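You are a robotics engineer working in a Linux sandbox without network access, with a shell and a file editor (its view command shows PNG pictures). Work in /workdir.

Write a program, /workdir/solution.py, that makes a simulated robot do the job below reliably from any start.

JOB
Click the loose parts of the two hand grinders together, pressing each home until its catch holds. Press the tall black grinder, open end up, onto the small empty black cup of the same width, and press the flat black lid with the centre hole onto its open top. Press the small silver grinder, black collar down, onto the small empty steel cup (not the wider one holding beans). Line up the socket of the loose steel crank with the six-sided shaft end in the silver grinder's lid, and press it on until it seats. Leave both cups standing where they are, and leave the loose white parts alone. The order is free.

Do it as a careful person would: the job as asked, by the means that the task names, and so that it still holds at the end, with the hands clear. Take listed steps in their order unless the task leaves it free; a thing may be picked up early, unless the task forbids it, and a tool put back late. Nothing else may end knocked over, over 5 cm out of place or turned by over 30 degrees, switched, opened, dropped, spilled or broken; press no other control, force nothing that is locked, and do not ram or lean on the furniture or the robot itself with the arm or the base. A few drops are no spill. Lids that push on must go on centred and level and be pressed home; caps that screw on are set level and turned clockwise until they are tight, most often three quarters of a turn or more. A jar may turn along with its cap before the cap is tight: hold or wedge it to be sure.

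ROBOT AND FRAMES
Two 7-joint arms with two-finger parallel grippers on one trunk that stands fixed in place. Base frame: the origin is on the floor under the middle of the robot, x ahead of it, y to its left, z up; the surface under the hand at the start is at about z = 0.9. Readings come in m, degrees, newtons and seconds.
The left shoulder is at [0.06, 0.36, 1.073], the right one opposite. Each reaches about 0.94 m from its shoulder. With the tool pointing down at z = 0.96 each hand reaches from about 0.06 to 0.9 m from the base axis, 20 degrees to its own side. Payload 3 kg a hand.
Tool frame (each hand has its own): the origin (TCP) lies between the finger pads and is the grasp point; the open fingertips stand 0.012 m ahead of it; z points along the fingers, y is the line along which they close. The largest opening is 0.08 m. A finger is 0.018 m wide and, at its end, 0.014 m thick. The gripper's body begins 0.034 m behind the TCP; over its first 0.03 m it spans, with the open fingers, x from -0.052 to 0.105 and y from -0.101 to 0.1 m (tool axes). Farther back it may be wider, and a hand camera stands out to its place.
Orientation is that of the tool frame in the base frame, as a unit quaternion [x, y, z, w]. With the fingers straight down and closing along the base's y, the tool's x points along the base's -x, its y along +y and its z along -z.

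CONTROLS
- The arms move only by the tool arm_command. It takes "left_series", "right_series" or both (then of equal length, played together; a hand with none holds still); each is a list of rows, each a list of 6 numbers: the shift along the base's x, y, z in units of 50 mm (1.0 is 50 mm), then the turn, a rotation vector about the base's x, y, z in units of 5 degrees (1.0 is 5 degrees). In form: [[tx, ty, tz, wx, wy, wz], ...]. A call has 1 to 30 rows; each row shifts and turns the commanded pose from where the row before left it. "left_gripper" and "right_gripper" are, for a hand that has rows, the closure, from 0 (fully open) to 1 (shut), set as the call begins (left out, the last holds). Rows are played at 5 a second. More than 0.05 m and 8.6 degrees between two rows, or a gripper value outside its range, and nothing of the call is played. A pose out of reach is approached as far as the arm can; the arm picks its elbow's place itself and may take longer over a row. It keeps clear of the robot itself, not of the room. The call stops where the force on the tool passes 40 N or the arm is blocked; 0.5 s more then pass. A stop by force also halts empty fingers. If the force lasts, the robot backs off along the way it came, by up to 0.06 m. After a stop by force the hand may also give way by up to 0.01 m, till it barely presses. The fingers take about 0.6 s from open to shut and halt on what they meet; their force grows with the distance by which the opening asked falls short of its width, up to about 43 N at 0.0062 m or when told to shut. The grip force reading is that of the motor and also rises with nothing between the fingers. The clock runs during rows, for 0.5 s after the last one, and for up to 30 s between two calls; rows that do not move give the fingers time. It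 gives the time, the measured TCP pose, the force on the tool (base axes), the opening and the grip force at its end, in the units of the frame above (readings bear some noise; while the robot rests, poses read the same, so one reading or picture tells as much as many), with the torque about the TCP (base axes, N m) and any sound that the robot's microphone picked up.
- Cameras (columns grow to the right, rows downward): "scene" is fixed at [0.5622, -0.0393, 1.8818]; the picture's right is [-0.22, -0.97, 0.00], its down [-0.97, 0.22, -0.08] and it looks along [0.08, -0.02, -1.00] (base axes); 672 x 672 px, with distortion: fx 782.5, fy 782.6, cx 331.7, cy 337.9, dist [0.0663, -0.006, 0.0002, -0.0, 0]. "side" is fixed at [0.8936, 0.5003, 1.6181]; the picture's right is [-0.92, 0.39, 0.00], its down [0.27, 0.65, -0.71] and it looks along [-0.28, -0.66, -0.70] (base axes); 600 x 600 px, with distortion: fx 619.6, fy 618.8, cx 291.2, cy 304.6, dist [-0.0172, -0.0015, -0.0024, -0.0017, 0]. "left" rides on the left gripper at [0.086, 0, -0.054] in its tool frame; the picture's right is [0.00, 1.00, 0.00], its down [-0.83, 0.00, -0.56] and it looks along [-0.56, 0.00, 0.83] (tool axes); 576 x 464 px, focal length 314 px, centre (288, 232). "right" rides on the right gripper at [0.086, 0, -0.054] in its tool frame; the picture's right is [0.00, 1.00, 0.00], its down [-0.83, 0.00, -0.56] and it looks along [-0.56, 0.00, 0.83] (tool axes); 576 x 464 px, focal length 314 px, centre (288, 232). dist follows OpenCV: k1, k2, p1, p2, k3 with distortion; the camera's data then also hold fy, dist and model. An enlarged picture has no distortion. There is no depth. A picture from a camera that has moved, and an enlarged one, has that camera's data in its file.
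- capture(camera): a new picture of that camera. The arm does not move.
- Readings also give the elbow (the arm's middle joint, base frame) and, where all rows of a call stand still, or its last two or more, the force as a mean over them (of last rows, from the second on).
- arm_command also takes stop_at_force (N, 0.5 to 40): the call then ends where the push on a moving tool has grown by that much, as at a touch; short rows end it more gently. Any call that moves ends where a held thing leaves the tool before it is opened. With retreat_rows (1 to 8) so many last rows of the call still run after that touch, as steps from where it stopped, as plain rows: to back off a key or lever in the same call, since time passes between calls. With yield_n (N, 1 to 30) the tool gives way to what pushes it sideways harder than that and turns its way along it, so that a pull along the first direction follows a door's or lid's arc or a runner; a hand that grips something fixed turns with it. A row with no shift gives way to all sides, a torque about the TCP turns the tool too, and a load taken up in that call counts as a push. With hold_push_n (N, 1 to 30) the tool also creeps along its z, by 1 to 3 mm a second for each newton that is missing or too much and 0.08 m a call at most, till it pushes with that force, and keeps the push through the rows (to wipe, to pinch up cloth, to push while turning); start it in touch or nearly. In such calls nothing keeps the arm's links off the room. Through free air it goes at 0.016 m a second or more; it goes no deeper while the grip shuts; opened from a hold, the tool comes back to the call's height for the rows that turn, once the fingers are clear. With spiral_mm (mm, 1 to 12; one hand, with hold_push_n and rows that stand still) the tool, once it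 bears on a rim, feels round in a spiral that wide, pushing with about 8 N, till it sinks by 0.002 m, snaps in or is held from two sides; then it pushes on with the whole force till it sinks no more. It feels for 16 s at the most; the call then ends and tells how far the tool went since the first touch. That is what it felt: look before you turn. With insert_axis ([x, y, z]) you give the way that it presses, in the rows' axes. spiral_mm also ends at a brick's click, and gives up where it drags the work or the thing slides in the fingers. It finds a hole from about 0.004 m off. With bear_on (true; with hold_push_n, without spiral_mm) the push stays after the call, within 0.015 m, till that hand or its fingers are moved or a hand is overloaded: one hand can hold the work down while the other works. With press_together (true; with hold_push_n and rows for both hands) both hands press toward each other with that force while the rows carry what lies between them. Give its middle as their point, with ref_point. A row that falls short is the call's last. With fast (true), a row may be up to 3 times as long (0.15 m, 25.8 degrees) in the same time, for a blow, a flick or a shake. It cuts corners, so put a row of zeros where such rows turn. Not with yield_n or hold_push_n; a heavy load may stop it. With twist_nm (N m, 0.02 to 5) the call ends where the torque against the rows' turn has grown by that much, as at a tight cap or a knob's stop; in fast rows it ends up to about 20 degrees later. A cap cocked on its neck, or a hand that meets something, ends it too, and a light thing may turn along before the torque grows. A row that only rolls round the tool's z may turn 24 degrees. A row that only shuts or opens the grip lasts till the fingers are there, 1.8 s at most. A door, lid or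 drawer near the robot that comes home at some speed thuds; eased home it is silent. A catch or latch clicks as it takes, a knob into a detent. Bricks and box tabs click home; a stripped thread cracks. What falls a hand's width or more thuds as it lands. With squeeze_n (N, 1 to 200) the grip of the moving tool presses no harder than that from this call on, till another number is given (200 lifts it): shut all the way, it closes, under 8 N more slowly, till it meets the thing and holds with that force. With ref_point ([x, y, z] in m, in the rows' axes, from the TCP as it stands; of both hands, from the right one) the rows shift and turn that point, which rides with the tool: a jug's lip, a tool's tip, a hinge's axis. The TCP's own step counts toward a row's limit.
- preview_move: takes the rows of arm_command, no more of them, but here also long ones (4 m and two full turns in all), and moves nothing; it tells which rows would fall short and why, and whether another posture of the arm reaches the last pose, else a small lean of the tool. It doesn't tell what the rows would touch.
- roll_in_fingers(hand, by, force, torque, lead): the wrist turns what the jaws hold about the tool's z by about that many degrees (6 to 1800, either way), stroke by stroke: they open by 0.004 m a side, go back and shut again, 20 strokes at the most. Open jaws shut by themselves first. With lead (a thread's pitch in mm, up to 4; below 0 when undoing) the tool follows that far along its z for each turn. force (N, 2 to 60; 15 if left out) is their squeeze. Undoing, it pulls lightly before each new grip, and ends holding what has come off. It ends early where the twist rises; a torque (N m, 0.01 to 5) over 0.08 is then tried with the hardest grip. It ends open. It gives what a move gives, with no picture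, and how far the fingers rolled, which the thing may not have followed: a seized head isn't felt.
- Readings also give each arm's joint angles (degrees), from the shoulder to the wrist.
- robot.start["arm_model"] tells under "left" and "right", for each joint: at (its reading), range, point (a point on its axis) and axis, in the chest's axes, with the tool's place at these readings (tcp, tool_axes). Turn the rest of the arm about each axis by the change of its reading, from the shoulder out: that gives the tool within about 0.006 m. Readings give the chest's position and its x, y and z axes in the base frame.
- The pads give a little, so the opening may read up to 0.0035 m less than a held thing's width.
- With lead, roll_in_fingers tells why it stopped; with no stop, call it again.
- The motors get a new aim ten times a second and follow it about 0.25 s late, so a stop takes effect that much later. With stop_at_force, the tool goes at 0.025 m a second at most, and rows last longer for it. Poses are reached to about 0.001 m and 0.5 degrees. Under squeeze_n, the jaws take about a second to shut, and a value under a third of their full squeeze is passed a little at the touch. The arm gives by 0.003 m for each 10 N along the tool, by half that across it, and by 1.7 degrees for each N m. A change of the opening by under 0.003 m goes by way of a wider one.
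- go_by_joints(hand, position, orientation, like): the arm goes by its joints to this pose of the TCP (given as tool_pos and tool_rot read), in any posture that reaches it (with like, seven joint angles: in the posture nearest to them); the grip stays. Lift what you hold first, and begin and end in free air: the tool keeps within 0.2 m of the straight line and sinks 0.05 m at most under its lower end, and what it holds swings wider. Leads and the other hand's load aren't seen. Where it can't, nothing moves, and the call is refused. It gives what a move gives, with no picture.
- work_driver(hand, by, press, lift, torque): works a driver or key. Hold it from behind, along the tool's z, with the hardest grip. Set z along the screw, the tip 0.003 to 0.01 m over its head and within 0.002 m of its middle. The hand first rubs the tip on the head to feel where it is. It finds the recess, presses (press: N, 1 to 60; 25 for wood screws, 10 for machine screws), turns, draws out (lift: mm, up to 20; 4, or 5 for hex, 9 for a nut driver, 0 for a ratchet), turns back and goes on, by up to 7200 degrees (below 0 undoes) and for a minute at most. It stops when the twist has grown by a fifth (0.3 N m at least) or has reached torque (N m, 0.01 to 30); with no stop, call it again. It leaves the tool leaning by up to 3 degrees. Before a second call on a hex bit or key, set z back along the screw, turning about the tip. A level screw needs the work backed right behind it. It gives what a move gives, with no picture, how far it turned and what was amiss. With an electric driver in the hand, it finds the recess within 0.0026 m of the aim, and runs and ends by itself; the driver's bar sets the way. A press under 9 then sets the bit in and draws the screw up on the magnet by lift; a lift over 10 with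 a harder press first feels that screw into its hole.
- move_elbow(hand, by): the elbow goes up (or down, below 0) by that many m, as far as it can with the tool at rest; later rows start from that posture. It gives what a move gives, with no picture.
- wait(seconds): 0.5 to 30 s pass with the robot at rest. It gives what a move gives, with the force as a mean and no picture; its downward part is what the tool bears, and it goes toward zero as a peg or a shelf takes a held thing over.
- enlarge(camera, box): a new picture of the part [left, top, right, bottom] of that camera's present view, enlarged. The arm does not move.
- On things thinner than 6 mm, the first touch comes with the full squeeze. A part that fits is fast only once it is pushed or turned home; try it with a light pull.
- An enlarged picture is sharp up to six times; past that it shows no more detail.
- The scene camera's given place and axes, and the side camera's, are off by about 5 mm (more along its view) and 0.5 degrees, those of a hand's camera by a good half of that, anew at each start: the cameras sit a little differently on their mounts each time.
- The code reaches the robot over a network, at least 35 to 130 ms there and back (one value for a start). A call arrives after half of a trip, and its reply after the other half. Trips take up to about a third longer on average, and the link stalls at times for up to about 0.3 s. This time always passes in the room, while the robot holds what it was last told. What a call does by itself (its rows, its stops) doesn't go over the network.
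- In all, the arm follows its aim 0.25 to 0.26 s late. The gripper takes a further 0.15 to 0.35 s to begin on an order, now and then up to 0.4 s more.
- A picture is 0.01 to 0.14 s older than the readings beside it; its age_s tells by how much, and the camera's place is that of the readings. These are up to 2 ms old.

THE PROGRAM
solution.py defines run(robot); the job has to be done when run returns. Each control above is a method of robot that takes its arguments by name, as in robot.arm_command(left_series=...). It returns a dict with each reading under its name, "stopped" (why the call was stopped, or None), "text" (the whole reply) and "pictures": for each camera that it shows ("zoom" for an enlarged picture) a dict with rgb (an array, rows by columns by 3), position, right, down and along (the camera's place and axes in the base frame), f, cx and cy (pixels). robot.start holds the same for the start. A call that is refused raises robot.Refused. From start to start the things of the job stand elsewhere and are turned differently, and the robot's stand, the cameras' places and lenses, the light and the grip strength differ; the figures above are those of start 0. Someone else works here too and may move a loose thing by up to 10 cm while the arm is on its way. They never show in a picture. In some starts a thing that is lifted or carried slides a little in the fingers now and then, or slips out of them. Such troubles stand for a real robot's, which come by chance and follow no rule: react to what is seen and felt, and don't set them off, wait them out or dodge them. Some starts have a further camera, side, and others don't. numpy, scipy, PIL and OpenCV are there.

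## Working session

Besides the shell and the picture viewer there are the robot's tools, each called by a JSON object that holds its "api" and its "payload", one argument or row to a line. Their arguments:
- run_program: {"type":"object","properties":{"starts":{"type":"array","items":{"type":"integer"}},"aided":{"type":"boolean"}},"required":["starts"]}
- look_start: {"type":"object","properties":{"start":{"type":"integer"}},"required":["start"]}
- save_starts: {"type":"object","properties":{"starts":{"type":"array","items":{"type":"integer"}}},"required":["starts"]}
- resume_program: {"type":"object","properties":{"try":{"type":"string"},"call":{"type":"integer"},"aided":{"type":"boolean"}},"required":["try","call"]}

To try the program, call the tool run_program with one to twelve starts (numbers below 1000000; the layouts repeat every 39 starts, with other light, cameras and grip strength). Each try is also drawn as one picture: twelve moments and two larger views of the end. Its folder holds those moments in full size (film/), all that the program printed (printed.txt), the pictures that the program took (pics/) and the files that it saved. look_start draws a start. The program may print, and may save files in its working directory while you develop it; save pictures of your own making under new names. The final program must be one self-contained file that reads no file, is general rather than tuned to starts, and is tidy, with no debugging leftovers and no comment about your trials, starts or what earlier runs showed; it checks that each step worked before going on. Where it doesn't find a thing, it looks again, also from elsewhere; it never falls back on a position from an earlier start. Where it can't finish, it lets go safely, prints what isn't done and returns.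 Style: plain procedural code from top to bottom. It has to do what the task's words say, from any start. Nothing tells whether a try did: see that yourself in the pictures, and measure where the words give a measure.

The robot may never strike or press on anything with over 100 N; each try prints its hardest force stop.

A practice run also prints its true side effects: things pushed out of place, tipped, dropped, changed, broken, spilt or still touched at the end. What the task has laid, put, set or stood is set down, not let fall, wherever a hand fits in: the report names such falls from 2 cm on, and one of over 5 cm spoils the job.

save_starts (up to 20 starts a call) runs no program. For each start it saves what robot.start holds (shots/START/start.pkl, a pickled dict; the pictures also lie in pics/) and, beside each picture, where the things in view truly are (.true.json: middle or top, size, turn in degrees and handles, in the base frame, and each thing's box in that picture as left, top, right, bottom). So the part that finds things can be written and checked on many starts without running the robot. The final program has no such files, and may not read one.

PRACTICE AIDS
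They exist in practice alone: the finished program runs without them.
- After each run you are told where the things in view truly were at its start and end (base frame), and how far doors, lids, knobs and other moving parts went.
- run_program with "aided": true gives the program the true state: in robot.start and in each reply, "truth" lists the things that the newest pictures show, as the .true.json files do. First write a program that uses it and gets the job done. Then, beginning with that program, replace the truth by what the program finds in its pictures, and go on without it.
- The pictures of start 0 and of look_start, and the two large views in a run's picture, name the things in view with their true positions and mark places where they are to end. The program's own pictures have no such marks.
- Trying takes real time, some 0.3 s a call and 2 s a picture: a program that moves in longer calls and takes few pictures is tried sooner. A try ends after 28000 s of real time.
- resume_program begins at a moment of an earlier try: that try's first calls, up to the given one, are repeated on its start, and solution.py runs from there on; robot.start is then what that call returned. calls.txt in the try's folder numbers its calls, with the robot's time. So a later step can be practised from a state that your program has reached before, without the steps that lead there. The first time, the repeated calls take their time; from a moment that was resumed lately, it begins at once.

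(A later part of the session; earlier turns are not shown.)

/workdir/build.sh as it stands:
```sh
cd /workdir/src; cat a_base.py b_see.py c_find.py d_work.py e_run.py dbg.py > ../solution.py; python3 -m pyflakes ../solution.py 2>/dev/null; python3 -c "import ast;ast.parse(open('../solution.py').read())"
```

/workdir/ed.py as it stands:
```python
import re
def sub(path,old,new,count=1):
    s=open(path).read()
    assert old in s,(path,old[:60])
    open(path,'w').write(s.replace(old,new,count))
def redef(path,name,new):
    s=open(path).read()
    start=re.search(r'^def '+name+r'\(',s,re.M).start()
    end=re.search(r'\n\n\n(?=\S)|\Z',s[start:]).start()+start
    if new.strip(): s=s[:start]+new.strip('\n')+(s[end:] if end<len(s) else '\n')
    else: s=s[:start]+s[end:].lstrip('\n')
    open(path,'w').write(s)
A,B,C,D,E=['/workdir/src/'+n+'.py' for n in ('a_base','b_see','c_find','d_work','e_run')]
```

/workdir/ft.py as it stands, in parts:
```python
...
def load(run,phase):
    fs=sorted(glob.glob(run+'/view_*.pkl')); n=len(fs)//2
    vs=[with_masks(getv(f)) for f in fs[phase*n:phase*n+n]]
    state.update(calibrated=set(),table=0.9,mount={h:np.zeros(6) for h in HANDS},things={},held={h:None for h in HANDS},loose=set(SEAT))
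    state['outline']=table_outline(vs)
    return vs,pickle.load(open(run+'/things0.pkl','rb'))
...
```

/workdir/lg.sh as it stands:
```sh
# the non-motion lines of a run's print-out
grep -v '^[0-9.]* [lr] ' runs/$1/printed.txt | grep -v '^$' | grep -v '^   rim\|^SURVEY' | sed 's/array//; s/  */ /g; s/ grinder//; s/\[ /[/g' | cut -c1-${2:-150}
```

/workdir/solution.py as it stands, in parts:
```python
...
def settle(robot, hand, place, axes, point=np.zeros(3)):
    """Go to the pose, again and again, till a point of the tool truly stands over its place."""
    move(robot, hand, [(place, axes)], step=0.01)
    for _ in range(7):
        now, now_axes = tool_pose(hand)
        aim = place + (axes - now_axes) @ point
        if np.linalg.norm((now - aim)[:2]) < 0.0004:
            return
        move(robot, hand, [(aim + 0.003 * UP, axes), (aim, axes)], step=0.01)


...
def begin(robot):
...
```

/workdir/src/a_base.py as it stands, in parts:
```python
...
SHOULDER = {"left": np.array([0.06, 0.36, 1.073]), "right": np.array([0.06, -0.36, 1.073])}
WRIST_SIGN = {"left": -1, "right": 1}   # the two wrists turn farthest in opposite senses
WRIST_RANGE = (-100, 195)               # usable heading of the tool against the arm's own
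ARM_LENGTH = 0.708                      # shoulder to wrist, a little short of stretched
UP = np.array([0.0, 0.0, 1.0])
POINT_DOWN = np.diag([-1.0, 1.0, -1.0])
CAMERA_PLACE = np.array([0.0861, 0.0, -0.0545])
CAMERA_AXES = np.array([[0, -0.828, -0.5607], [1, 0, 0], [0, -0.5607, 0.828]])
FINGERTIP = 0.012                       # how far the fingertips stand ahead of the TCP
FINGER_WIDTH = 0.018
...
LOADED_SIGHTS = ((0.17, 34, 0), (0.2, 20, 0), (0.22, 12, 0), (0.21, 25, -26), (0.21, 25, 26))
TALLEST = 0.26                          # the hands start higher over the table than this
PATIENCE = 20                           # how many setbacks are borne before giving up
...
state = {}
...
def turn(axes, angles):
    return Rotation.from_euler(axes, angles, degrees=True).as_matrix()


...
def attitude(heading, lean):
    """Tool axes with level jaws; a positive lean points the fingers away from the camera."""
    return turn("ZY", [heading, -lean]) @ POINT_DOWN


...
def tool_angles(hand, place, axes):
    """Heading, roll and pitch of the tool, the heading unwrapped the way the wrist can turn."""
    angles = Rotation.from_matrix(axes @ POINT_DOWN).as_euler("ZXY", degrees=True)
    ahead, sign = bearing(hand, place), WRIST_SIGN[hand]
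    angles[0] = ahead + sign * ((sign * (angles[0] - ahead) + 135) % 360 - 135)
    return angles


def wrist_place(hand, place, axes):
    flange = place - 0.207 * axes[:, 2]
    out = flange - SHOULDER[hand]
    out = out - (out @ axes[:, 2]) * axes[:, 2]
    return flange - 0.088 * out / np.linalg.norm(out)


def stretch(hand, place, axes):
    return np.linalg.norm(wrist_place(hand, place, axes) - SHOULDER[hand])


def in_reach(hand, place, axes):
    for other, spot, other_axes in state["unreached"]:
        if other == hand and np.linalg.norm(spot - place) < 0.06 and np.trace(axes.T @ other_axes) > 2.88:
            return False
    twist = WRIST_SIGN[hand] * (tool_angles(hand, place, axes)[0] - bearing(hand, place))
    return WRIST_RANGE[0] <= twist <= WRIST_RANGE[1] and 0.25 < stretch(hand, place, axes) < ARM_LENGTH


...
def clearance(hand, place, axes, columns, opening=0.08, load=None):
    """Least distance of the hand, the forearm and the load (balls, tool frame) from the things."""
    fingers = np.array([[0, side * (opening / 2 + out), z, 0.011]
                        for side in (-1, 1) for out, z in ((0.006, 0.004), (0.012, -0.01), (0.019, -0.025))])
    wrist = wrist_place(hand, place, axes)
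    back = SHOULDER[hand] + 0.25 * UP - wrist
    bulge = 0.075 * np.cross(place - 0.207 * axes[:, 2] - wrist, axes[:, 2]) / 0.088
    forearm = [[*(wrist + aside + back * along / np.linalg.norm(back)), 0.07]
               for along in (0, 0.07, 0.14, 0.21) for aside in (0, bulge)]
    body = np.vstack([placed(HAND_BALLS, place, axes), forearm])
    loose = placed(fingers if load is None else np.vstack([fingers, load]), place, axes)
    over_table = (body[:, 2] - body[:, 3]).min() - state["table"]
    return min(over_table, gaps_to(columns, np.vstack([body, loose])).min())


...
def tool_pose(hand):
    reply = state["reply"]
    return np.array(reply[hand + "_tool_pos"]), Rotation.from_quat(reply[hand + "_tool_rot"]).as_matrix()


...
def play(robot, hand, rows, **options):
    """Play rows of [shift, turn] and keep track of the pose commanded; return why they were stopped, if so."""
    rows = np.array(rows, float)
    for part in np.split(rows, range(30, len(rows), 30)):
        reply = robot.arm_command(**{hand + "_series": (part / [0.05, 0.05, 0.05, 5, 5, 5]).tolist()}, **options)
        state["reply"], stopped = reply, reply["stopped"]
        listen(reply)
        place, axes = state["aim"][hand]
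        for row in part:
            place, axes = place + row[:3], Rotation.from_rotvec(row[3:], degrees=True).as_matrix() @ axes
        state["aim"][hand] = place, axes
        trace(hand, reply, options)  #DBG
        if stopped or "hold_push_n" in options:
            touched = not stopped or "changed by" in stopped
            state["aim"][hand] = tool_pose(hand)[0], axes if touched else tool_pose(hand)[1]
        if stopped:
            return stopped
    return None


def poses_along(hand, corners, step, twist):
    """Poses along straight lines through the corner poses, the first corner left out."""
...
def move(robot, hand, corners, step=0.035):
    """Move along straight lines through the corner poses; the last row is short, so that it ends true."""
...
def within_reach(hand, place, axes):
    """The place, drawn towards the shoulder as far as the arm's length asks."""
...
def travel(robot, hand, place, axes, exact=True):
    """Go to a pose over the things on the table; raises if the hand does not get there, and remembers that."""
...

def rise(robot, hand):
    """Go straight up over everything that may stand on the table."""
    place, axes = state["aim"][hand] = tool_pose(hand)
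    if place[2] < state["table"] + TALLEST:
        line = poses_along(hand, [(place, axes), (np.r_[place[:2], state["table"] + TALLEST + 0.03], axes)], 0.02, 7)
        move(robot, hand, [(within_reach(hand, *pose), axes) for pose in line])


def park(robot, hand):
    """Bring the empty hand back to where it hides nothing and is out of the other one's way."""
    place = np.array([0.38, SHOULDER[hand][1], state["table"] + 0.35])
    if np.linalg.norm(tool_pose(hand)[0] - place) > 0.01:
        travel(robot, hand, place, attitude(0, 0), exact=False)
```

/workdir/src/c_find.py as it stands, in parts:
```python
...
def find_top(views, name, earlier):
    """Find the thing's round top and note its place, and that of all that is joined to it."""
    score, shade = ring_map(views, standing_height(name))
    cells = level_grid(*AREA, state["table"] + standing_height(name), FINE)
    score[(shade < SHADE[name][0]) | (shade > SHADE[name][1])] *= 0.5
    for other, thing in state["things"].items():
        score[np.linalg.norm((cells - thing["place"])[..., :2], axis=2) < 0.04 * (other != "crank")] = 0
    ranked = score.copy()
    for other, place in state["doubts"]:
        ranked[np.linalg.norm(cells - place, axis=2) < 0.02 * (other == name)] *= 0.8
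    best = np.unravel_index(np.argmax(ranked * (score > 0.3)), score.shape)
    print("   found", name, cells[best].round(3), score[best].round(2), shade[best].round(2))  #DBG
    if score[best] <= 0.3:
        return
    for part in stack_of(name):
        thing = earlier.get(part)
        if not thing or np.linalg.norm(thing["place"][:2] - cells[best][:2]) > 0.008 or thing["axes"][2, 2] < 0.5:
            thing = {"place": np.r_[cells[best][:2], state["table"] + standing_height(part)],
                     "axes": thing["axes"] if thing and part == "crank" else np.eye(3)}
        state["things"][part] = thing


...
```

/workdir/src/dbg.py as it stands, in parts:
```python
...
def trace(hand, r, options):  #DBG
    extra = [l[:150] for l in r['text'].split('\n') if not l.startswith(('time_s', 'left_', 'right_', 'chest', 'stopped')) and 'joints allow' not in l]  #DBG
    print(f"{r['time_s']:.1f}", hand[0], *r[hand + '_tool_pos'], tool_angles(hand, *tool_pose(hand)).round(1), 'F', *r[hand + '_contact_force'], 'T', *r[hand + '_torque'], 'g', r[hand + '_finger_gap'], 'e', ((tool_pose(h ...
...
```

```bash
cd /workdir; grep -v '^   rim' runs/039_start54/printed.txt | sed -n 18,42p | cut -c1-400; for r in runs/03[2-9]*; do n=$(grep -c "reach" $r/printed.txt); [ $n -gt 0 ] && echo -n "$(basename $r):$n "; done
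```

```text
   found silver grinder [ 0.74  -0.248  1.006] 0.48 1.34
   found black grinder [0.76  0.01  1.022] 0.45 0.11
68.2 r 0.6361 -0.0295 1.0883 [-68.6   0.    0.2] F -0.8 -0.7 -0.8 T 0.01 0.02 0.05 g 0.0798 e [-0.4 -1.   2.9]   
71.6 r 0.6391 -0.0176 1.006 [-28.8   0.1  29.9] F -0.7 0.0 -0.4 T 0.0 0.03 -0.01 g 0.0798 e [-0.6 -0.3 -1.3]   
75.4 r 0.6451 -0.0014 1.0847 [31.3 -0.  -0.1] F 1.1 1.1 0.0 T 0.01 0.03 0.0 g 0.0798 e [-0.   1.4 -0.7]   
80.0 r 0.6211 0.0113 1.0006 [111.4  -0.1  44.8] F 0.4 -0.6 0.3 T 0.02 0.0 0.0 g 0.0798 e [ 0.2  0.1 -2. ]   
83.4 r 0.6657 -0.0512 1.09 [131.3  -0.3   0. ] F 0.1 0.4 -0.3 T 0.0 -0.02 -0.03 g 0.0798 e [-0.7  2.  -1.7]   
88.2 r 0.6082 -0.0241 1.0011 [211.   0.  45.] F 0.0 0.6 -0.5 T -0.03 0.02 -0.01 g 0.0798 e [-0.5  0.9 -1.5]   
89.7 r 0.6084 -0.0243 1.0011 [211.   0.  45.] F 0.1 -0.3 0.1 T -0.02 0.02 -0.03 g 0.0798 e [-36.5 -21.4 -84.4]   ['right hand out of reach, approached as far as the arm can: row 2 (row 2: joint 3 at its end (1 is at the shoulder); short by 0.013 m and 7.0 degrees)']
90.8 r 0.6084 -0.0243 1.0011 [211.   0.  45.] F -0.5 0.7 -0.8 T -0.02 -0.02 -0.01 g 0.0798 e [-36.5 -21.4 -84.4]   ['right hand out of reach, approached as far as the arm can: row 2 (row 2: joint 3 at its end (1 is at the shoulder); short by 0.01 m and 6.0 degrees)']
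   cal right steel cup [629.2  -10.89 951.71  23.3    1.2   -0.24  -3.34  -4.45   1.17  -1.28] 0.332
92.6 r 0.6077 -0.0238 1.0088 [210.7   0.1  45.2] F -0.2 -0.3 -0.4 T 0.01 -0.05 -0.02 g 0.0798 e [-37.7 101.   -0.8]   ['right hand out of reach, approached as far as the arm can: row 1 (row 1: joint 3 at its end (1 is at the shoulder); short by 0.021 m and 0.0 degrees)']
93.8 r 0.6088 -0.0246 0.9885 [210.7   0.1  45.2] F -0.2 0.0 -0.2 T 0.0 0.04 0.0 g 0.0798 e [-36.6 100.2  -0.6]   
97.1 r 0.6138 -0.0425 1.0297 [177.5  -0.1  42.8] F -0.4 0.5 -0.6 T 0.01 -0.01 0.01 g 0.0798 e [-31.6  82.3  -0.3]   ['right hand out of reach, approached as far as the arm can: row 7 (row 7: joint 5, 6 at its end (1 is at the shoulder); short by 0.002 m and 3.0 degree']
98.5 r 0.6149 -0.0423 0.9894 [177.5  -0.1  42.8] F 0.8 -0.5 0.3 T 0.0 -0.02 -0.02 g 0.0798 e [-30.5  82.5   0.3]   
99.8 r 0.6136 -0.0435 1.0003 [173.9  -0.1  41.9] F 0.1 0.0 -0.7 T -0.04 0.04 -0.03 g 0.0798 e [11.9 86.7  4.1]   ['right hand out of reach, approached as far as the arm can: row 2 (row 2: joint 5, 6 at its end (1 is at the shoulder); short by 0.002 m and 4.0 degree']
100.8 r 0.6125 -0.0442 1.0005 [173.4  -0.2  42. ] F -0.2 -0.4 -0.3 T 0.0 -0.01 0.0 g 0.0798 e [10.8 86.   4.3]   ['right hand out of reach, approached as far as the arm can: row 2 (row 2: joint 5, 6 at its end (1 is at the shoulder); short by 0.004 m and 7.0 degree']
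   lying crank 18 [ 610.63 -177.52  914.9 ] (np.float64(90.2), [-0.2, 0.0, 1.0]) 0.63 [0.63 0.62 0.62 0.27 0.27 0.27 0.27]
PLAN black grinder left 35 24 71 None
129.9 r 0.6114 -0.046 1.002 [173.   -0.7  41.9] F -0.2 0.2 0.2 T -0.03 -0.02 0.0 g 0.0798 e [ 231.4  314.  -248. ]   ['right hand out of reach, approached as far as the arm can: row 2 (row 2: joint 5, 6 at its end (1 is at the shoulder); short by 0.018 m and 7.0 degree']
131.0 r 0.6101 -0.047 1.0031 [173.   -0.7  41.9] F -0.8 0.7 -0.3 T -0.01 0.01 -0.03 g 0.0798 e [ 230.1  313.  -246.9]   ['right hand out of reach, approached as far as the arm can: row 2 (row 2: joint 5, 6 at its end (1 is at the shoulder); short by 0.018 m and 7.0 degree']
132.4 l 0.3815 0.3597 1.2482 [ 0.1  0.1 -0. ] F 0.3 -0.1 1.4 T 0.02 -0.03 0.01 g 0.0801 e [ 0.9 -0.2 -1.1] {'squeeze_n': 200, 'left_gripper': 0.0}  
135.6 l 0.545 0.1321 1.1448 [43.2 -0.1  0.1] F -0.6 0.1 0.4 T -0.01 0.05 0.05 g 0.0801 e [-91.1 126.7  59.7]   ['left hand out of reach, approached as far as the arm can: row 11 (row 11: the arm would meet the other arm; short by 0.034 m and 5.0 degrees)']
136.7 l 0.5448 0.1318 1.145 [43.2 -0.2  0.1] F 0.0 0.1 -0.6 T -0.01 0.0 -0.01 g 0.0801 e [-91.3 126.4  59.9]   ['left hand out of reach, approached as far as the arm can: row 2 (row 2: the arm would meet the other arm; short by 0.033 m and 5.0 degrees)']
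138.3 l 0.5448 0.1318 1.1449 [43.1 -0.2  0.2] F 0.6 -0.3 -0.1 T 0.0 0.0 -0.01 g 0.0801 e [-94.2 137.7 137.9]   ['left hand out of reach, approached as far as the arm can: row 2 (row 2: the arm would meet the other arm; short by 0.034 m and 6.0 degrees)']
032_start5:1 034_start15:2 037_start49:2 039_start54:664 
```

```bash
cd /workdir; for r in 032_start5 034_start15 037_start49; do grep -B1 -A2 "reach" runs/$r/printed.txt | cut -c1-330; echo; done; python3 - <<'E'
import pickle
d=pickle.load(open('shots/0/start.pkl','rb'))
print(d['left_joint angles'], [k for k in d.keys()])
E
```

```text
DONE crank
ERR no loose part can be reached
399.0 r 0.8127 -0.2772 1.1902 [ 29.4  -0.  -15.1] F 0.0 0.4 -0.1 T -0.01 0.02 0.01 g 0.0 e [ 0.5 -0.2  0.3]   
403.0 r 0.3794 -0.3591 1.2496 [ 0.2 -0.1 -0.2] F 0.8 0.5 0.0 T 0.01 0.01 -0.02 g 0.0 e [-0.6  0.9 -0.3]   

   rim 16 [628.83 -12.87  23.69] 1.0
97.5 r 0.6086 -0.023 1.0008 [211.3  -0.   45.2] F 0.5 0.2 0.4 T 0.02 -0.01 0.01 g 0.08 e [-36.3 -22.1 -84.7]   ['right hand out of reach, approached as far as the arm can: row 2 (row 2: joint 3 at its end (1 is at the shoulder); short by 0.012 m and 8.0 degrees)']
98.9 r 0.6086 -0.023 1.0008 [211.3  -0.   45.2] F -0.5 -0.4 -0.7 T 0.01 -0.01 -0.02 g 0.08 e [-36.3 -22.1 -84.7]   ['right hand out of reach, approached as far as the arm can: row 2 (row 2: joint 3 at its end (1 is at the shoulder); short by 0.011 m and 7.0 degrees)']
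   rim 17 [628.93 -13.03  23.69] 1.0
   cal right steel cup [629.2  -10.77 951.83  23.35   0.19  -2.13   3.39  -2.57  -7.65  -1.49] 0.362

   rim 40 [702.44  73.25  23.86] 0.91
269.1 l 0.68 0.0785 1.0081 [-203.    -0.4   42.4] F 0.1 0.0 -0.6 T 0.03 0.01 0.03 g 0.0801 e [ 0.7 -1.8  5.5]   ['left hand out of reach, approached as far as the arm can: row 8 (row 8: joint 3, 7 at its end (1 is at the shoulder); short by 0.006 m and 3.0 degrees']
270.1 l 0.679 0.0781 1.0078 [-202.9   -0.7   42.6] F 1.5 0.5 -0.4 T 0.04 0.0 -0.01 g 0.0801 e [-0.3 -2.2  5.2]   ['left hand out of reach, approached as far as the arm can: row 2 (row 2: joint 3, 7 at its end (1 is at the shoulder); short by 0.006 m and 3.0 degrees']
   rim 41 [702.37  73.09  24.14] 1.0
   cal left black cup [700.57  70.06 952.29  23.6   -2.31   3.31   2.02   0.44  -0.86  -0.5 ] 0.238

[7.2, 4.3, 4.0, 100.3, -0.3, 75.4, 11.2] ['stopped', 'text', 'time_s', 'left_tool_pos', 'left_tool_rot', 'left_contact_force', 'left_torque', 'left_finger_gap', 'left_gripper_force', 'left_joint angles', 'left_elbow', 'right_tool_pos', 'right_tool_rot', 'right_contact_force', 'right_torque', 'right_finger_gap', 'right_gripper_force', 'right_joint angles', 'right_elbow', 'chest position', 'chest axes', 'pictures', 'arm_model']
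```

```bash
cd /workdir; python3 - <<'E'
from ed import *
sub(A,'''ARM_LENGTH = 0.708                      # shoulder to wrist, a little short of stretched
''','''ARM_LENGTH = 0.708                      # shoulder to wrist, a little short of stretched
UPPER_ARM = 0.3266
FOREARM = 0.3928
ELBOW_KINK = 12.1                       # how much steeper the forearm is than the line from elbow to wrist
EASY_POSTURE = [0, 0, 0, 125, 0, 55, 0]  # joint angles with the elbow up and the tool down
''')
sub(A,'''def in_reach(hand, place, axes):''','''def wrist_bend(hand, place, axes):
    """How far the tool points under or beside the forearm's line; the wrist must not bend back past straight."""
    wrist = wrist_place(hand, place, axes) - SHOULDER[hand]
    length, ahead = np.linalg.norm(wrist), wrist * [1, 1, 0] / np.linalg.norm(wrist[:2])
    pitch = (np.arccos((length ** 2 + FOREARM ** 2 - UPPER_ARM ** 2) / (2 * length * FOREARM))
             - np.arcsin(wrist[2] / length) + np.radians(ELBOW_KINK))
    return 0.5 * abs(axes[:, 2] @ np.cross(UP, ahead)) - axes[:, 2] @ (np.sin(pitch) * ahead + np.cos(pitch) * UP)


def in_reach(hand, place, axes):''')
sub(A,'''    return WRIST_RANGE[0] <= twist <= WRIST_RANGE[1] and 0.25 < stretch(hand, place, axes) < ARM_LENGTH
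''','''    return (WRIST_RANGE[0] <= twist <= WRIST_RANGE[1] and 0.25 < stretch(hand, place, axes) < ARM_LENGTH
            and wrist_bend(hand, place, axes) > 0.12)
''')
sub(A,'''    bulge = 0.075 * np.cross(''','''    bulge = 0.075 * WRIST_SIGN[hand] * np.cross(''')
sub(A,'''        state["reply"], stopped = reply, reply["stopped"]
''','''        state["reply"], stopped = reply, reply["stopped"] or (SHORT if SHORT in reply["text"] else None)
''')
sub(A,'''TALLEST = 0.26''','''SHORT = "out of reach"                  # how a reply tells that a row fell short
TALLEST = 0.26''')
sub(A,'''        if stopped:
            raise RuntimeError(f"the {hand} hand was stopped''','''        if stopped not in (None, SHORT):
            raise RuntimeError(f"the {hand} hand was stopped''')
redef(A,'rise','''def rise(robot, hand):
    """Go straight up over everything that may stand on the table; a wrist that is at its end is eased first."""
    height = state["table"] + TALLEST
    for _ in range(4):
        place, axes = state["aim"][hand] = tool_pose(hand)
        if place[2] >= height:
            return
        line = poses_along(hand, [(place, axes), (np.r_[place[:2], height + 0.03], axes)], 0.02, 7)
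        if move(robot, hand, [(within_reach(hand, *pose), axes) for pose in line]) == SHORT:
            place, axes = tool_pose(hand)
            move(robot, hand, [(place + 0.005 * UP, turn("ZXY", tool_angles(hand, place, axes) * [1, 0.5, 0.5]) @ POINT_DOWN)])
''')
redef(A,'park','''def park(robot, hand):
    """Bring the empty hand back to where it hides nothing and is out of the other one's way, its elbow up."""
    place, axes = np.array([0.38, SHOULDER[hand][1], state["table"] + 0.35]), attitude(0, 0)
    if np.linalg.norm(tool_pose(hand)[0] - place) > 0.01:
        travel(robot, hand, place, axes, exact=False)
    if np.linalg.norm(tool_pose(hand)[0] - place) < 0.02 and abs(state["reply"][hand + "_joint angles"][2]) < 70:
        return
    rise(robot, hand)
    if tool_pose(hand)[0][2] < state["table"] + TALLEST:
        raise RuntimeError(f"the {hand} hand cannot rise")
    state["reply"] = robot.go_by_joints(hand=hand, position=place.tolist(), like=EASY_POSTURE,
                                        orientation=Rotation.from_matrix(axes).as_quat().tolist())
    state["aim"][hand], state["unreached"] = tool_pose(hand), []
    trace(hand, state["reply"], {"joints": 1})  #DBG
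''')
sub(C,'''    ranked = score.copy()
''','''    if earlier.get(name) and name not in state["loose"]:   # it stands where it stood, unless it shows clearly elsewhere
        near = np.linalg.norm((cells - earlier[name]["place"])[..., :2], axis=2) < 0.004
        score[near] = np.maximum(score[near] + 0.12, 0.35)
    ranked = score.copy()
''')
E
sh lg.sh 039_start56 170 | grep -n "crank" | sed -n 1,60p; grep -h " 0.38[0-9]* -*0.3[56][0-9]* 1.2[45]" runs/040_start56/printed.txt | cut -c1-200 | head
```

```text
7: lying crank 18 [610.44 -178.06 914.9 ] (np.float64(90.1), [-0.2, 0.0, 1.0]) 0.63 [0.63 0.62 0.61 0.3 0.27 0.27 0.26]
15: lying crank 37 [610.3 -178.07 915.23] (np.float64(90.1), [-0.2, 0.0, 1.0]) 0.59 [0.59 0.58 0.58 0.32 0.32 0.28 0.28]
37: lying crank 69 [610.28 -177.86 915.22] (np.float64(90.0), [-0.2, 0.0, 1.0]) 0.6 [0.6 0.6 0.59 0.55 0.32 0.31 0.27]
47: lying crank 86 [610.06 -177.71 915.34] (np.float64(90.1), [-0.2, 0.0, 1.0]) 0.55 [0.55 0.55 0.54 0.3 0.29 0.26 0.25]
76:PLAN crank right 20 12 12 None
79: lying crank 107 [610.11 -177.97 915.54] (np.float64(90.3), [-0.2, 0.0, 1.0]) 0.65 [0.65 0.64 0.64]
80: again crank 109 [-0.15 -0.52 0. ] 0.0 0.66 0.42
81: grip crank 110 tip [-0.19 -0.03 -0.88] turn [0. 0.7 -0.1] 0.6 0.23 []
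82: grip crank 111 tip [0.29 0.09 -0.1 ] turn [0. -0. -0.2] 0.58 0.53 []
84:FEEL crank [-0. -0. 0.] [-0. -0.4 5.5]
86:LEFT crank [-0.1 -0.4 5.5]
87: grip crank 113 tip [0.49 0.1 -0.11] turn [-0.1 -0.6 -0.2] 0.6 0.51 []
90:FEEL crank [-0. -0. 0.] [0.2 -0.2 9.3]
91:FEEL crank [-0.1 0.1 0. ] [0.1 -0.3 9.3]
92:FEEL crank [-0.1 0.2 0. ] [-0.6 -0.1 11.3]
93:FEEL crank [0.2 0.2 0. ] [-0. 0.6 5.4]
95:LEFT crank [-0.1 0.4 5.4]
96: grip crank 115 tip [-0.08 0.01 -0.02] turn [0. 0.3 -0.1] 0.71 0.66 []
98:FEEL crank [0.2 0.2 0. ] [0.2 0.3 9.5]
99:FEEL crank [-0. 0.2 0. ] [0.3 0.7 9.6]
100:FEEL crank [0.5 -0.2 0. ] [0.1 0.2 5.6]
102:LEFT crank [0.1 0.2 5.6]
103: grip crank 117 tip [-0.17 0.01 -0.01] turn [-0. 0.6 0.1] 0.6 0.52 []
106:FEEL crank [0.5 -0.2 0. ] [0.9 -0.5 11.2]
107:FEEL crank [-0.2 0.1 0. ] [-0.1 0.4 5.4]
109:LEFT crank [-0. 0.3 5.4]
110: grip crank 119 tip [-0.05 -0. -0.02] turn [-0. 0.3 0.1] 0.6 0.54 []
112:FEEL crank [-0.2 0.1 0. ] [0.2 -0.2 9.3]
113:FEEL crank [-0.2 0.2 0. ] [-0. 0.5 5.3]
115:LEFT crank [0.1 0.3 5.3]
116: grip crank 121 tip [-0.21 -0. 0. ] turn [-0. 0.9 -0. ] 0.64 0.56 []
118:ERR the crank did not go home
121: lying crank 132 [674.27 58.9 914.91] (np.float64(24.1), [-0.2, 0.0, 1.0]) 0.64 [0.63 0.62 0.62 0.27 0.22 0.18 0.17]
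122:PLAN crank right 25 15 15 None
125: lying crank 136 [674.69 59.15 915.56] (np.float64(24.1), [-0.2, 0.0, 1.0]) 0.62 [0.58 0.57 0.54]
126: again crank 138 [-0.69 -0.13 0. ] 0.2 0.67 0.36
127: grip crank 139 tip [-0.35 0.06 -0.79] turn [-0. -0.2 -0.3] 0.59 0.22 []
128: grip crank 140 tip [0.18 0.08 0.03] turn [0. -0.1 0.2] 0.56 0.5 []
130:FEEL crank [-0. -0. 0.] [0.7 -0.3 9.6]
131:FEEL crank [-0.1 -0. 0. ] [-0.5 -0.1 9.3]
132:FEEL crank [-0. 0.1 0. ] [-0.4 -0.3 9.4]
133:FEEL crank [-0. 0.1 0. ] [-1.5 0.2 11.3]
134:FEEL crank [-0. 0.1 0. ] [0.4 0.1 3.5]
136:LEFT crank [-0.2 0. 3.4]
138:HOME crank [-0.7 -1.2 0.8] True
139:DONE crank
```

```bash
cd /workdir; grep -n -A7 "FEEL crank.* 5\.[3-6]\]" runs/039_start56/printed.txt | cut -c1-260 | head -24; grep -h "^LEFT crank" runs/03[2-9]*/printed.txt | awk '{print $NF}' | tr -d ']' | sort -n | tr '\n' ' '; echo; grep "shaft" runs/039_start56/printed.txt; grep -h " 1.2[45][0-9]* \[" runs/04[01]*/printed.txt | cut -c1-200 | head -8
```

```text
354:FEEL crank [-0. -0.  0.] [-0.  -0.4  5.5]
355-809.6 r 0.7655 -0.0532 1.0507 [ 44.4  -0.2 -19.6] F 0.2 0.3 1.1 T 0.0 0.06 0.01 g 0.0127 e [-0.1  0.  12.8] {'stop_at_force': 8} stopped in row 4 (right hand): the force on the tool changed by as much as was asked; the commanded pose now lies on the row's 
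356-PRESS 8 [ 765.5  -53.2 1050.7] 0
357-LEFT crank [-0.1 -0.4  5.5]
358-811.3 r 0.7648 -0.0528 1.0761 [ 44.4  -0.2 -19.6] F 0.0 -0.5 -1.0 T -0.02 0.04 0.0 g 0.0127 e [-0.7  0.4  0.4]   ['hardest press of base, trunk or arm so far: 45 N', 'stops so far: 4']
359-813.0 r 0.7669 -0.0529 1.0861 [ 44.4  -0.2 -19.6] F 0.4 1.1 0.0 T 0.0 0.02 0.03 g 0.0127 e [1.3 0.  0.3]   ['hardest press of base, trunk or arm so far: 45 N', 'stops so far: 4']
360-   grip crank 113 tip [ 0.49  0.1  -0.11] turn [-0.1 -0.6 -0.2] 0.6 0.51 []
361-SLID
--
391:FEEL crank [0.2 0.2 0. ] [-0.   0.6  5.4]
392-852.2 r 0.7653 -0.0528 1.0507 [ 44.3  -0.2 -19.3] F 0.0 0.3 -0.1 T 0.01 0.04 -0.02 g 0.0127 e [-0.1 -0.3 12.8] {'stop_at_force': 8} stopped in row 4 (right hand): the force on the tool changed by as much as was asked; the commanded pose now lies on the row
393-PRESS 8 [ 765.3  -52.8 1050.7] 0
394-LEFT crank [-0.1  0.4  5.4]
395-853.8 r 0.7659 -0.0528 1.0761 [ 44.3  -0.2 -19.3] F 0.2 0.3 0.1 T -0.01 0.01 0.02 g 0.0127 e [0.6 0.  0.4]   ['hardest press of base, trunk or arm so far: 45 N', 'stops so far: 4']
396-856.8 r 0.7656 -0.0575 1.0866 [-15.6  -0.3 -19.2] F 0.3 -0.1 -0.7 T 0.03 0.04 -0.03 g 0.0127 e [-0.9  0.2  0.8]   ['hardest press of base, trunk or arm so far: 45 N', 'stops so far: 4']
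397-   grip crank 115 tip [-0.08  0.01 -0.02] turn [ 0.   0.3 -0.1] 0.71 0.66 []
398-   again silver grinder 116 [-0.15  0.19  0.  ] 0.0 0.51 0.46
--
416:FEEL crank [ 0.5 -0.2  0. ] [0.1 0.2 5.6]
417-882.3 r 0.7666 -0.0574 1.0509 [-15.4  -0.  -19.4] F -0.8 -1.1 1.5 T -0.01 0.0 -0.02 g 0.0127 e [-0.1  0.  12.8] {'stop_at_force': 8} stopped in row 4 (right hand): the force on the tool changed by as much as was asked; the commanded pose now lies on the ro
418-PRESS 8 [ 766.6  -57.4 1050.9] 0
419-LEFT crank [0.1 0.2 5.6]
420-883.9 r 0.7662 -0.0574 1.0756 [-15.5  -0.  -19.4] F -0.8 -0.4 -0.5 T 0.01 0.01 -0.02 g 0.0127 e [-0.4  0.  -0.3]   ['hardest press of base, trunk or arm so far: 45 N', 'stops so far: 4']
421-886.9 r 0.7666 -0.0536 1.0851 [ 44.1  -0.3 -19.1] F 0.3 0.9 -0.9 T -0.04 -0.01 0.01 g 0.0127 e [ 1.1 -0.4 -0.7]   ['hardest press of base, trunk or arm so far: 45 N', 'stops so far: 4']
   0.8 1.9 2.1 2.2 2.2 2.2 2.4 2.5 2.5 2.6 2.7 2.7 2.7 2.8 2.8 2.8 2.9 2.9 2.9 3. 3.1 3.1 3.1 3.2 3.3 3.3 3.4 3.4 3.4 3.5 3.5 3.6 3.6 3.7 3.8 3.9 4.2 4.3 4.5 4.6 5.3 5.4 5.4 5.5 5.6 
   shaft -16.1 0.62 []
   shaft -18.0 0.72 []
100.4 r 0.3849 -0.3602 1.2513 [ 0.1 -0.1  0. ] F -0.1 0.1 0.1 T -0.04 0.01 -0.01 g 0.0798 e [ 4.9 -0.2  1.3] J -130 51 151 128 -23 98 27 E -0.034 -0.536 1.331   
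```

```bash
cd /workdir; grep -n -A9 "again crank 109" runs/039_start56/printed.txt | cut -c1-150; python3 - <<'E'
import pickle,glob,numpy as np,re
exec(open('src/a_base.py').read())
# depth of the lowest fingertip edge under the cap's top, in each crank grip
for r in sorted(glob.glob('runs/03[79]*')):
    t=open(r+'/printed.txt').read()
    for m in re.finditer(r'again crank (\d+).*?grip crank (\d+).*?LEFT crank \[(.*?)\]',t,re.S):
        d=pickle.load(open(f'{r}/view_{int(m.group(2)):03d}.pkl','rb'))
        h=[v for v in d['held'].values() if v][0]; g=h['grip']
        low=min((g[0]+g[1]@[x,0,0.012])[2] for x in(-0.009,0.009))
        print(r[5:], round(np.degrees(np.arctan2(-g[1][2,0],-g[1][2,2]))), round(low*1000,1), m.group(3).split()[-1], end=' | ')
E
```

```text
334:   again crank 109 [-0.15 -0.52  0.  ] 0.0 0.66 0.42
335-780.4 r 0.6096 -0.172 0.9249 [90.6 -0.4 -8.4] F 0.3 0.8 0.8 T 0.03 -0.04 -0.03 g 0.0325 e [-0.3  0.1 -0.6] {'stop_at_force': 6}  ['hardest press o
336-781.6 r 0.6094 -0.1719 0.9226 [90.6 -0.4 -8.4] F 0.6 0.2 -0.1 T -0.04 -0.02 -0.01 g 0.0325 e [-0.7  0.1 -0.1]   ['hardest press of base, trunk or 
337-783.0 r 0.609 -0.171 0.9231 [90.6 -0.4 -8.4] F 0.6 0.6 1.2 T 0.0 0.0 0.02 g 0.0325 e [-1.1  1.   0.4]   ['hardest press of base, trunk or arm so f
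338-784.4 r 0.611 -0.1717 0.9233 [90.6 -0.4 -8.4] F 0.7 0.4 -0.5 T -0.01 -0.01 0.01 g 0.0325 e [0.9 0.3 0.6]   ['hardest press of base, trunk or arm s
339-785.8 r 0.6115 -0.1726 0.9231 [90.6 -0.4 -8.4] F -0.3 0.4 0.8 T 0.04 -0.01 -0.01 g 0.0325 e [ 1.4 -0.6  0.4]   ['hardest press of base, trunk or a
340-787.2 r 0.6099 -0.1721 0.92 [90.6 -0.4 -8.4] F 0.2 1.1 -0.4 T -0.03 0.0 -0.01 g 0.0325 e [-0.2 -0.1 -2.7]   ['hardest press of base, trunk or arm 
341-789.0 r 0.6099 -0.1721 0.92 [90.6 -0.4 -8.4] F -0.5 0.8 0.2 T 0.02 -0.03 -0.01 g 0.0127 e [-0.1 -0.1 -1.6] {'squeeze_n': 200, 'right_gripper': 1.0
342-   grip crank 110 tip [-0.19 -0.03 -0.88] turn [ 0.   0.7 -0.1] 0.6 0.23 []
343-791.0 r 0.6094 -0.1723 0.9418 [90.6 -0.4 -8.3] F 0.1 -0.2 -0.4 T 0.0 0.03 0.01 g 0.0127 e [-0.6 -0.3  0.2]   ['hardest press of base, trunk or arm
037_start40 0 -5.7 2.8 | 037_start41 35 -6.7 3. | 037_start42 0 -5.6 2.4 | 037_start43 35 -6.9 3.5 | 037_start44 15 -6.2 2.9 | 037_start45 0 -5.5 2.5 | 037_start46 -5 -7.0 3.9 | 037_start47 10 -5.8 2.7 | 037_start48 0 -6.1 2.2 | 037_start49 -5 -6.6 3. | 037_start50 0 -4.7 2.9 | 037_start51 10 -7.1 4.3 | 039_start52 30 -7.3 4. | 039_start53 40 -7.6 4.5 | 039_start55 -5 -5.9 3.2 | 039_start56 20 -8.8 5.5 | 039_start56 30 -6.9 3.4 | 039_start57 -5 -6.7 2.5 | 039_start58 0 -6.1 3.1 | 039_start79 0 -5.4 2.1 | 039_start80 35 -6.2 3.7 | 039_start81 0 -6.5 4. | 039_start82 35 -7.7 4.6 | 039_start83 15 -5.8 2.8 | 
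```

```bash
cd /workdir; python3 - <<'E'
from ed import *
sub(A,'''        if np.linalg.norm((now - aim)[:2]) < 0.0004:
''','''        if np.linalg.norm((now - aim)[:2]) < 0.0004 and abs(now[2] - aim[2]) < 0.0015:
''')
E
cat > src/x_t9.py <<'E'
def run(robot):
    begin(robot)
    for f in (rise, park):
        try: f(robot,'right')
        except (RuntimeError, robot.Refused) as e: print('ERR', e)
    print(' '*3000)
E
sh build.sh; cat src/x_t9.py >> solution.py; grep -h " 0.3[78][0-9]* -*0.3[56][0-9]* 1.2[45]" runs/04*/printed.txt | cut -c1-200 | head -5
```

```text
100.4 r 0.3849 -0.3602 1.2513 [ 0.1 -0.1  0. ] F -0.1 0.1 0.1 T -0.04 0.01 -0.01 g 0.0798 e [ 4.9 -0.2  1.3] J -130 51 151 128 -23 98 27 E -0.034 -0.536 1.331   
```

{"api": "resume_program", "payload": {
  "try": "039_start54",
  "call": 35
}}

```text
start 54: the program ran to its end; ended at 109 s after 11 calls; force stops 0; side effects: none; picture: runs/042_start54/film.png
truly, at the start (base frame, m): tall grinder catch cup middle [0.856, 0.002, 0.926], turned 98.0 degrees; tall coffee grinder middle [0.76, 0.01, 0.973], turned 90.0 degrees; small grinder catch cup middle [0.629, -0.011, 0.926], turned 89.0 degrees; small grinder hex drive middle [0.74, -0.25, 0.998], turned 90.0 degrees; small grinder lid middle [0.74, -0.25, 1.0], turned 90.0 degrees; small coffee grinder middle [0.74, -0.25, 0.961], turned 90.0 degrees; small grinder crank handle middle [0.61, -0.131, 0.902], turned 90.0 degrees; small grinder crank knob middle [0.61, -0.08, 0.923], turned to -0.0 degrees (shut 0.0, open 360.0); glass succulent planter middle [0.64, -0.56, 0.942], turned 90.0 degrees; plunger middle [0.649, 0.455, 1.023], turned 110.0 degrees; tall grinder shaft middle [0.76, 0.01, 0.957], turned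 to -0.0 degrees (shut 0.0, open 360.0); small grinder click washer middle [0.875, -0.142, 0.902], turned 105.0 degrees; tall grinder lid middle [0.72, 0.28, 0.906], turned 90.0 degrees; small grinder adjustment nut middle [0.905, -0.162, 0.903], turned 130.0 degrees
truly, at the end (base frame, m): tall grinder catch cup middle [0.856, 0.002, 0.926], turned 98.0 degrees; tall coffee grinder middle [0.76, 0.01, 0.973], turned 90.0 degrees; small grinder catch cup middle [0.629, -0.011, 0.926], turned 89.0 degrees; small grinder hex drive middle [0.74, -0.25, 0.998], turned 90.0 degrees; plunger middle [0.649, 0.455, 1.023], turned 110.0 degrees; coffee press middle [0.64, 0.48, 0.986], turned 110.0 degrees
truly, parts that move: small grinder crank knob turns from 0 (shut) to 360 (open) degrees: -0 at the start, -0 to -0 on the way, -0 at the end; tall grinder shaft turns from 0 (shut) to 360 (open) degrees: -0 at the start, -0 to -0 on the way, -0 at the end
```

```bash
cd /workdir; grep -v '^ *$' runs/042_start54/printed.txt | cut -c1-330
```

```text
89.2 r 0.6082 -0.0252 1.0081 [211.    0.2  45.3] F 0.4 -0.6 -0.5 T 0.01 -0.01 0.0 g 0.0798 e [  -0.1   -1.3 -181.9] J -139 -14 163 129 -44 -11 -138 E 0.188 -0.282 1.362   ['right hand out of reach, approached as far as the arm can: row 1 (row 1: joint 3 at its end (1 is at the shoulder); short by 0.013 m and 0.0 degrees)']
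90.0 r 0.6081 -0.0249 1.0079 [211.1   0.3  45.3] F 0.1 0.2 -0.7 T -0.03 -0.01 0.0 g 0.0798 e [-0.1  0.3 -5.2] J -139 -14 163 129 -44 -11 -138 E 0.188 -0.282 1.362   ['right hand out of reach, approached as far as the arm can: row 1 (row 1: joint 3 at its end (1 is at the shoulder); short by 0.002 m and 5.0 degrees)']
90.9 r 0.6073 -0.0251 1.0135 [211.1   0.3  45.3] F 0.6 0.0 1.1 T 0.01 0.02 0.01 g 0.0798 e [  -0.8   -0.2 -176.5] J -141 -13 165 129 -45 -10 -138 E 0.188 -0.287 1.364   ['right hand out of reach, approached as far as the arm can: row 1 (row 1: joint 3 at its end (1 is at the shoulder); short by 0.013 m and 0.0 degrees)']
91.8 r 0.6072 -0.0241 1.0127 [210.7   0.5  45.2] F -0.1 -0.2 0.7 T -0.04 -0.02 -0.01 g 0.0798 e [-0.1  1.  -5.8] J -139 -13 163 129 -44 -10 -138 E 0.187 -0.281 1.362   ['right hand out of reach, approached as far as the arm can: row 1 (row 1: joint 3 at its end (1 is at the shoulder); short by 0.002 m and 5.0 degrees)']
92.7 r 0.6061 -0.0245 1.0183 [210.7   0.5  45.3] F -0.2 -0.1 0.0 T -0.02 -0.02 -0.01 g 0.0798 e [  -1.1   -0.4 -171.7] J -141 -12 165 130 -44 -9 -139 E 0.183 -0.284 1.365   ['right hand out of reach, approached as far as the arm can: row 1 (row 1: joint 3 at its end (1 is at the shoulder); short by 0.014 m and 0.0 degrees)']
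93.5 r 0.6062 -0.0245 1.0181 [210.6   1.   45. ] F 0.6 0.7 0.3 T -0.02 -0.01 0.0 g 0.0798 e [ 0.1  0.  -5.2] J -141 -12 165 129 -44 -8 -139 E 0.184 -0.286 1.366   ['right hand out of reach, approached as far as the arm can: row 1 (row 1: joint 3 at its end (1 is at the shoulder); short by 0.001 m and 5.0 degrees)']
94.4 r 0.6033 -0.0209 1.0343 [210.5   0.8  44.9] F -0.8 0.7 0.9 T -0.11 -0.06 -0.09 g 0.0798 e [  -2.9    3.6 -155.7] J -136 -9 165 133 -11 -7 -168 E 0.168 -0.282 1.369   ['right hand out of reach, approached as far as the arm can: row 1 (row 1: joint 3 at its end (1 is at the shoulder); short by 0.004 m and 0.0 degrees)']
96.0 r 0.6066 -0.0258 1.0385 [210.3   0.9  22.6] F -0.2 0.6 0.5 T 0.0 0.01 0.0 g 0.0798 e [ 3.3 -4.9 -0.8] J -121 -10 152 120 6 29 -183 E 0.159 -0.273 1.374   
102.7 r 0.3821 -0.3631 1.2508 [-0.3  0.3  0.1] F -0.1 -0.8 0.8 T 0.02 0.01 -0.02 g 0.0798 e [ 2.1 -3.1  0.8] J -131 51 151 128 -22 98 26 E -0.043 -0.538 1.325   
103.9 r 0.3821 -0.3626 1.2509 [-0.1  0.3  0.2] F -0.7 -0.6 0.4 T 0.01 0.01 -0.02 g 0.0798 e [ 2.1 -2.6  0.9] J -131 51 151 128 -22 98 26 E -0.043 -0.538 1.325   
109.1 r 0.3798 -0.3599 1.2501 [-0.1 -0.1 -0.1] F 1.0 -0.4 -0.1 T -0.02 -0.03 0.02 g 0.0798 e [0. 0. 0.] J 0 -42 0 130 0 92 0 E -0.091 -0.364 1.364 {'joints': 1}  
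```

```bash
cd /workdir; python3 - <<'E'
from ed import *
sub(A,'''EASY_POSTURE = [0, 0, 0, 125, 0, 55, 0]  # joint angles with the elbow up and the tool down''','''PARKED = [0, -42, 0, 130, 0, 92, 0]     # joint angles with the elbow up and the hand drawn back''')
sub(A,'like=EASY_POSTURE','like=PARKED')
sub(A,'''    height = state["table"] + TALLEST
    for _ in range(4):''','''    height = state["table"] + TALLEST
    for _ in range(6):''')
E
sh build.sh; cp -r src src_old7
```

```text
(no output)
```

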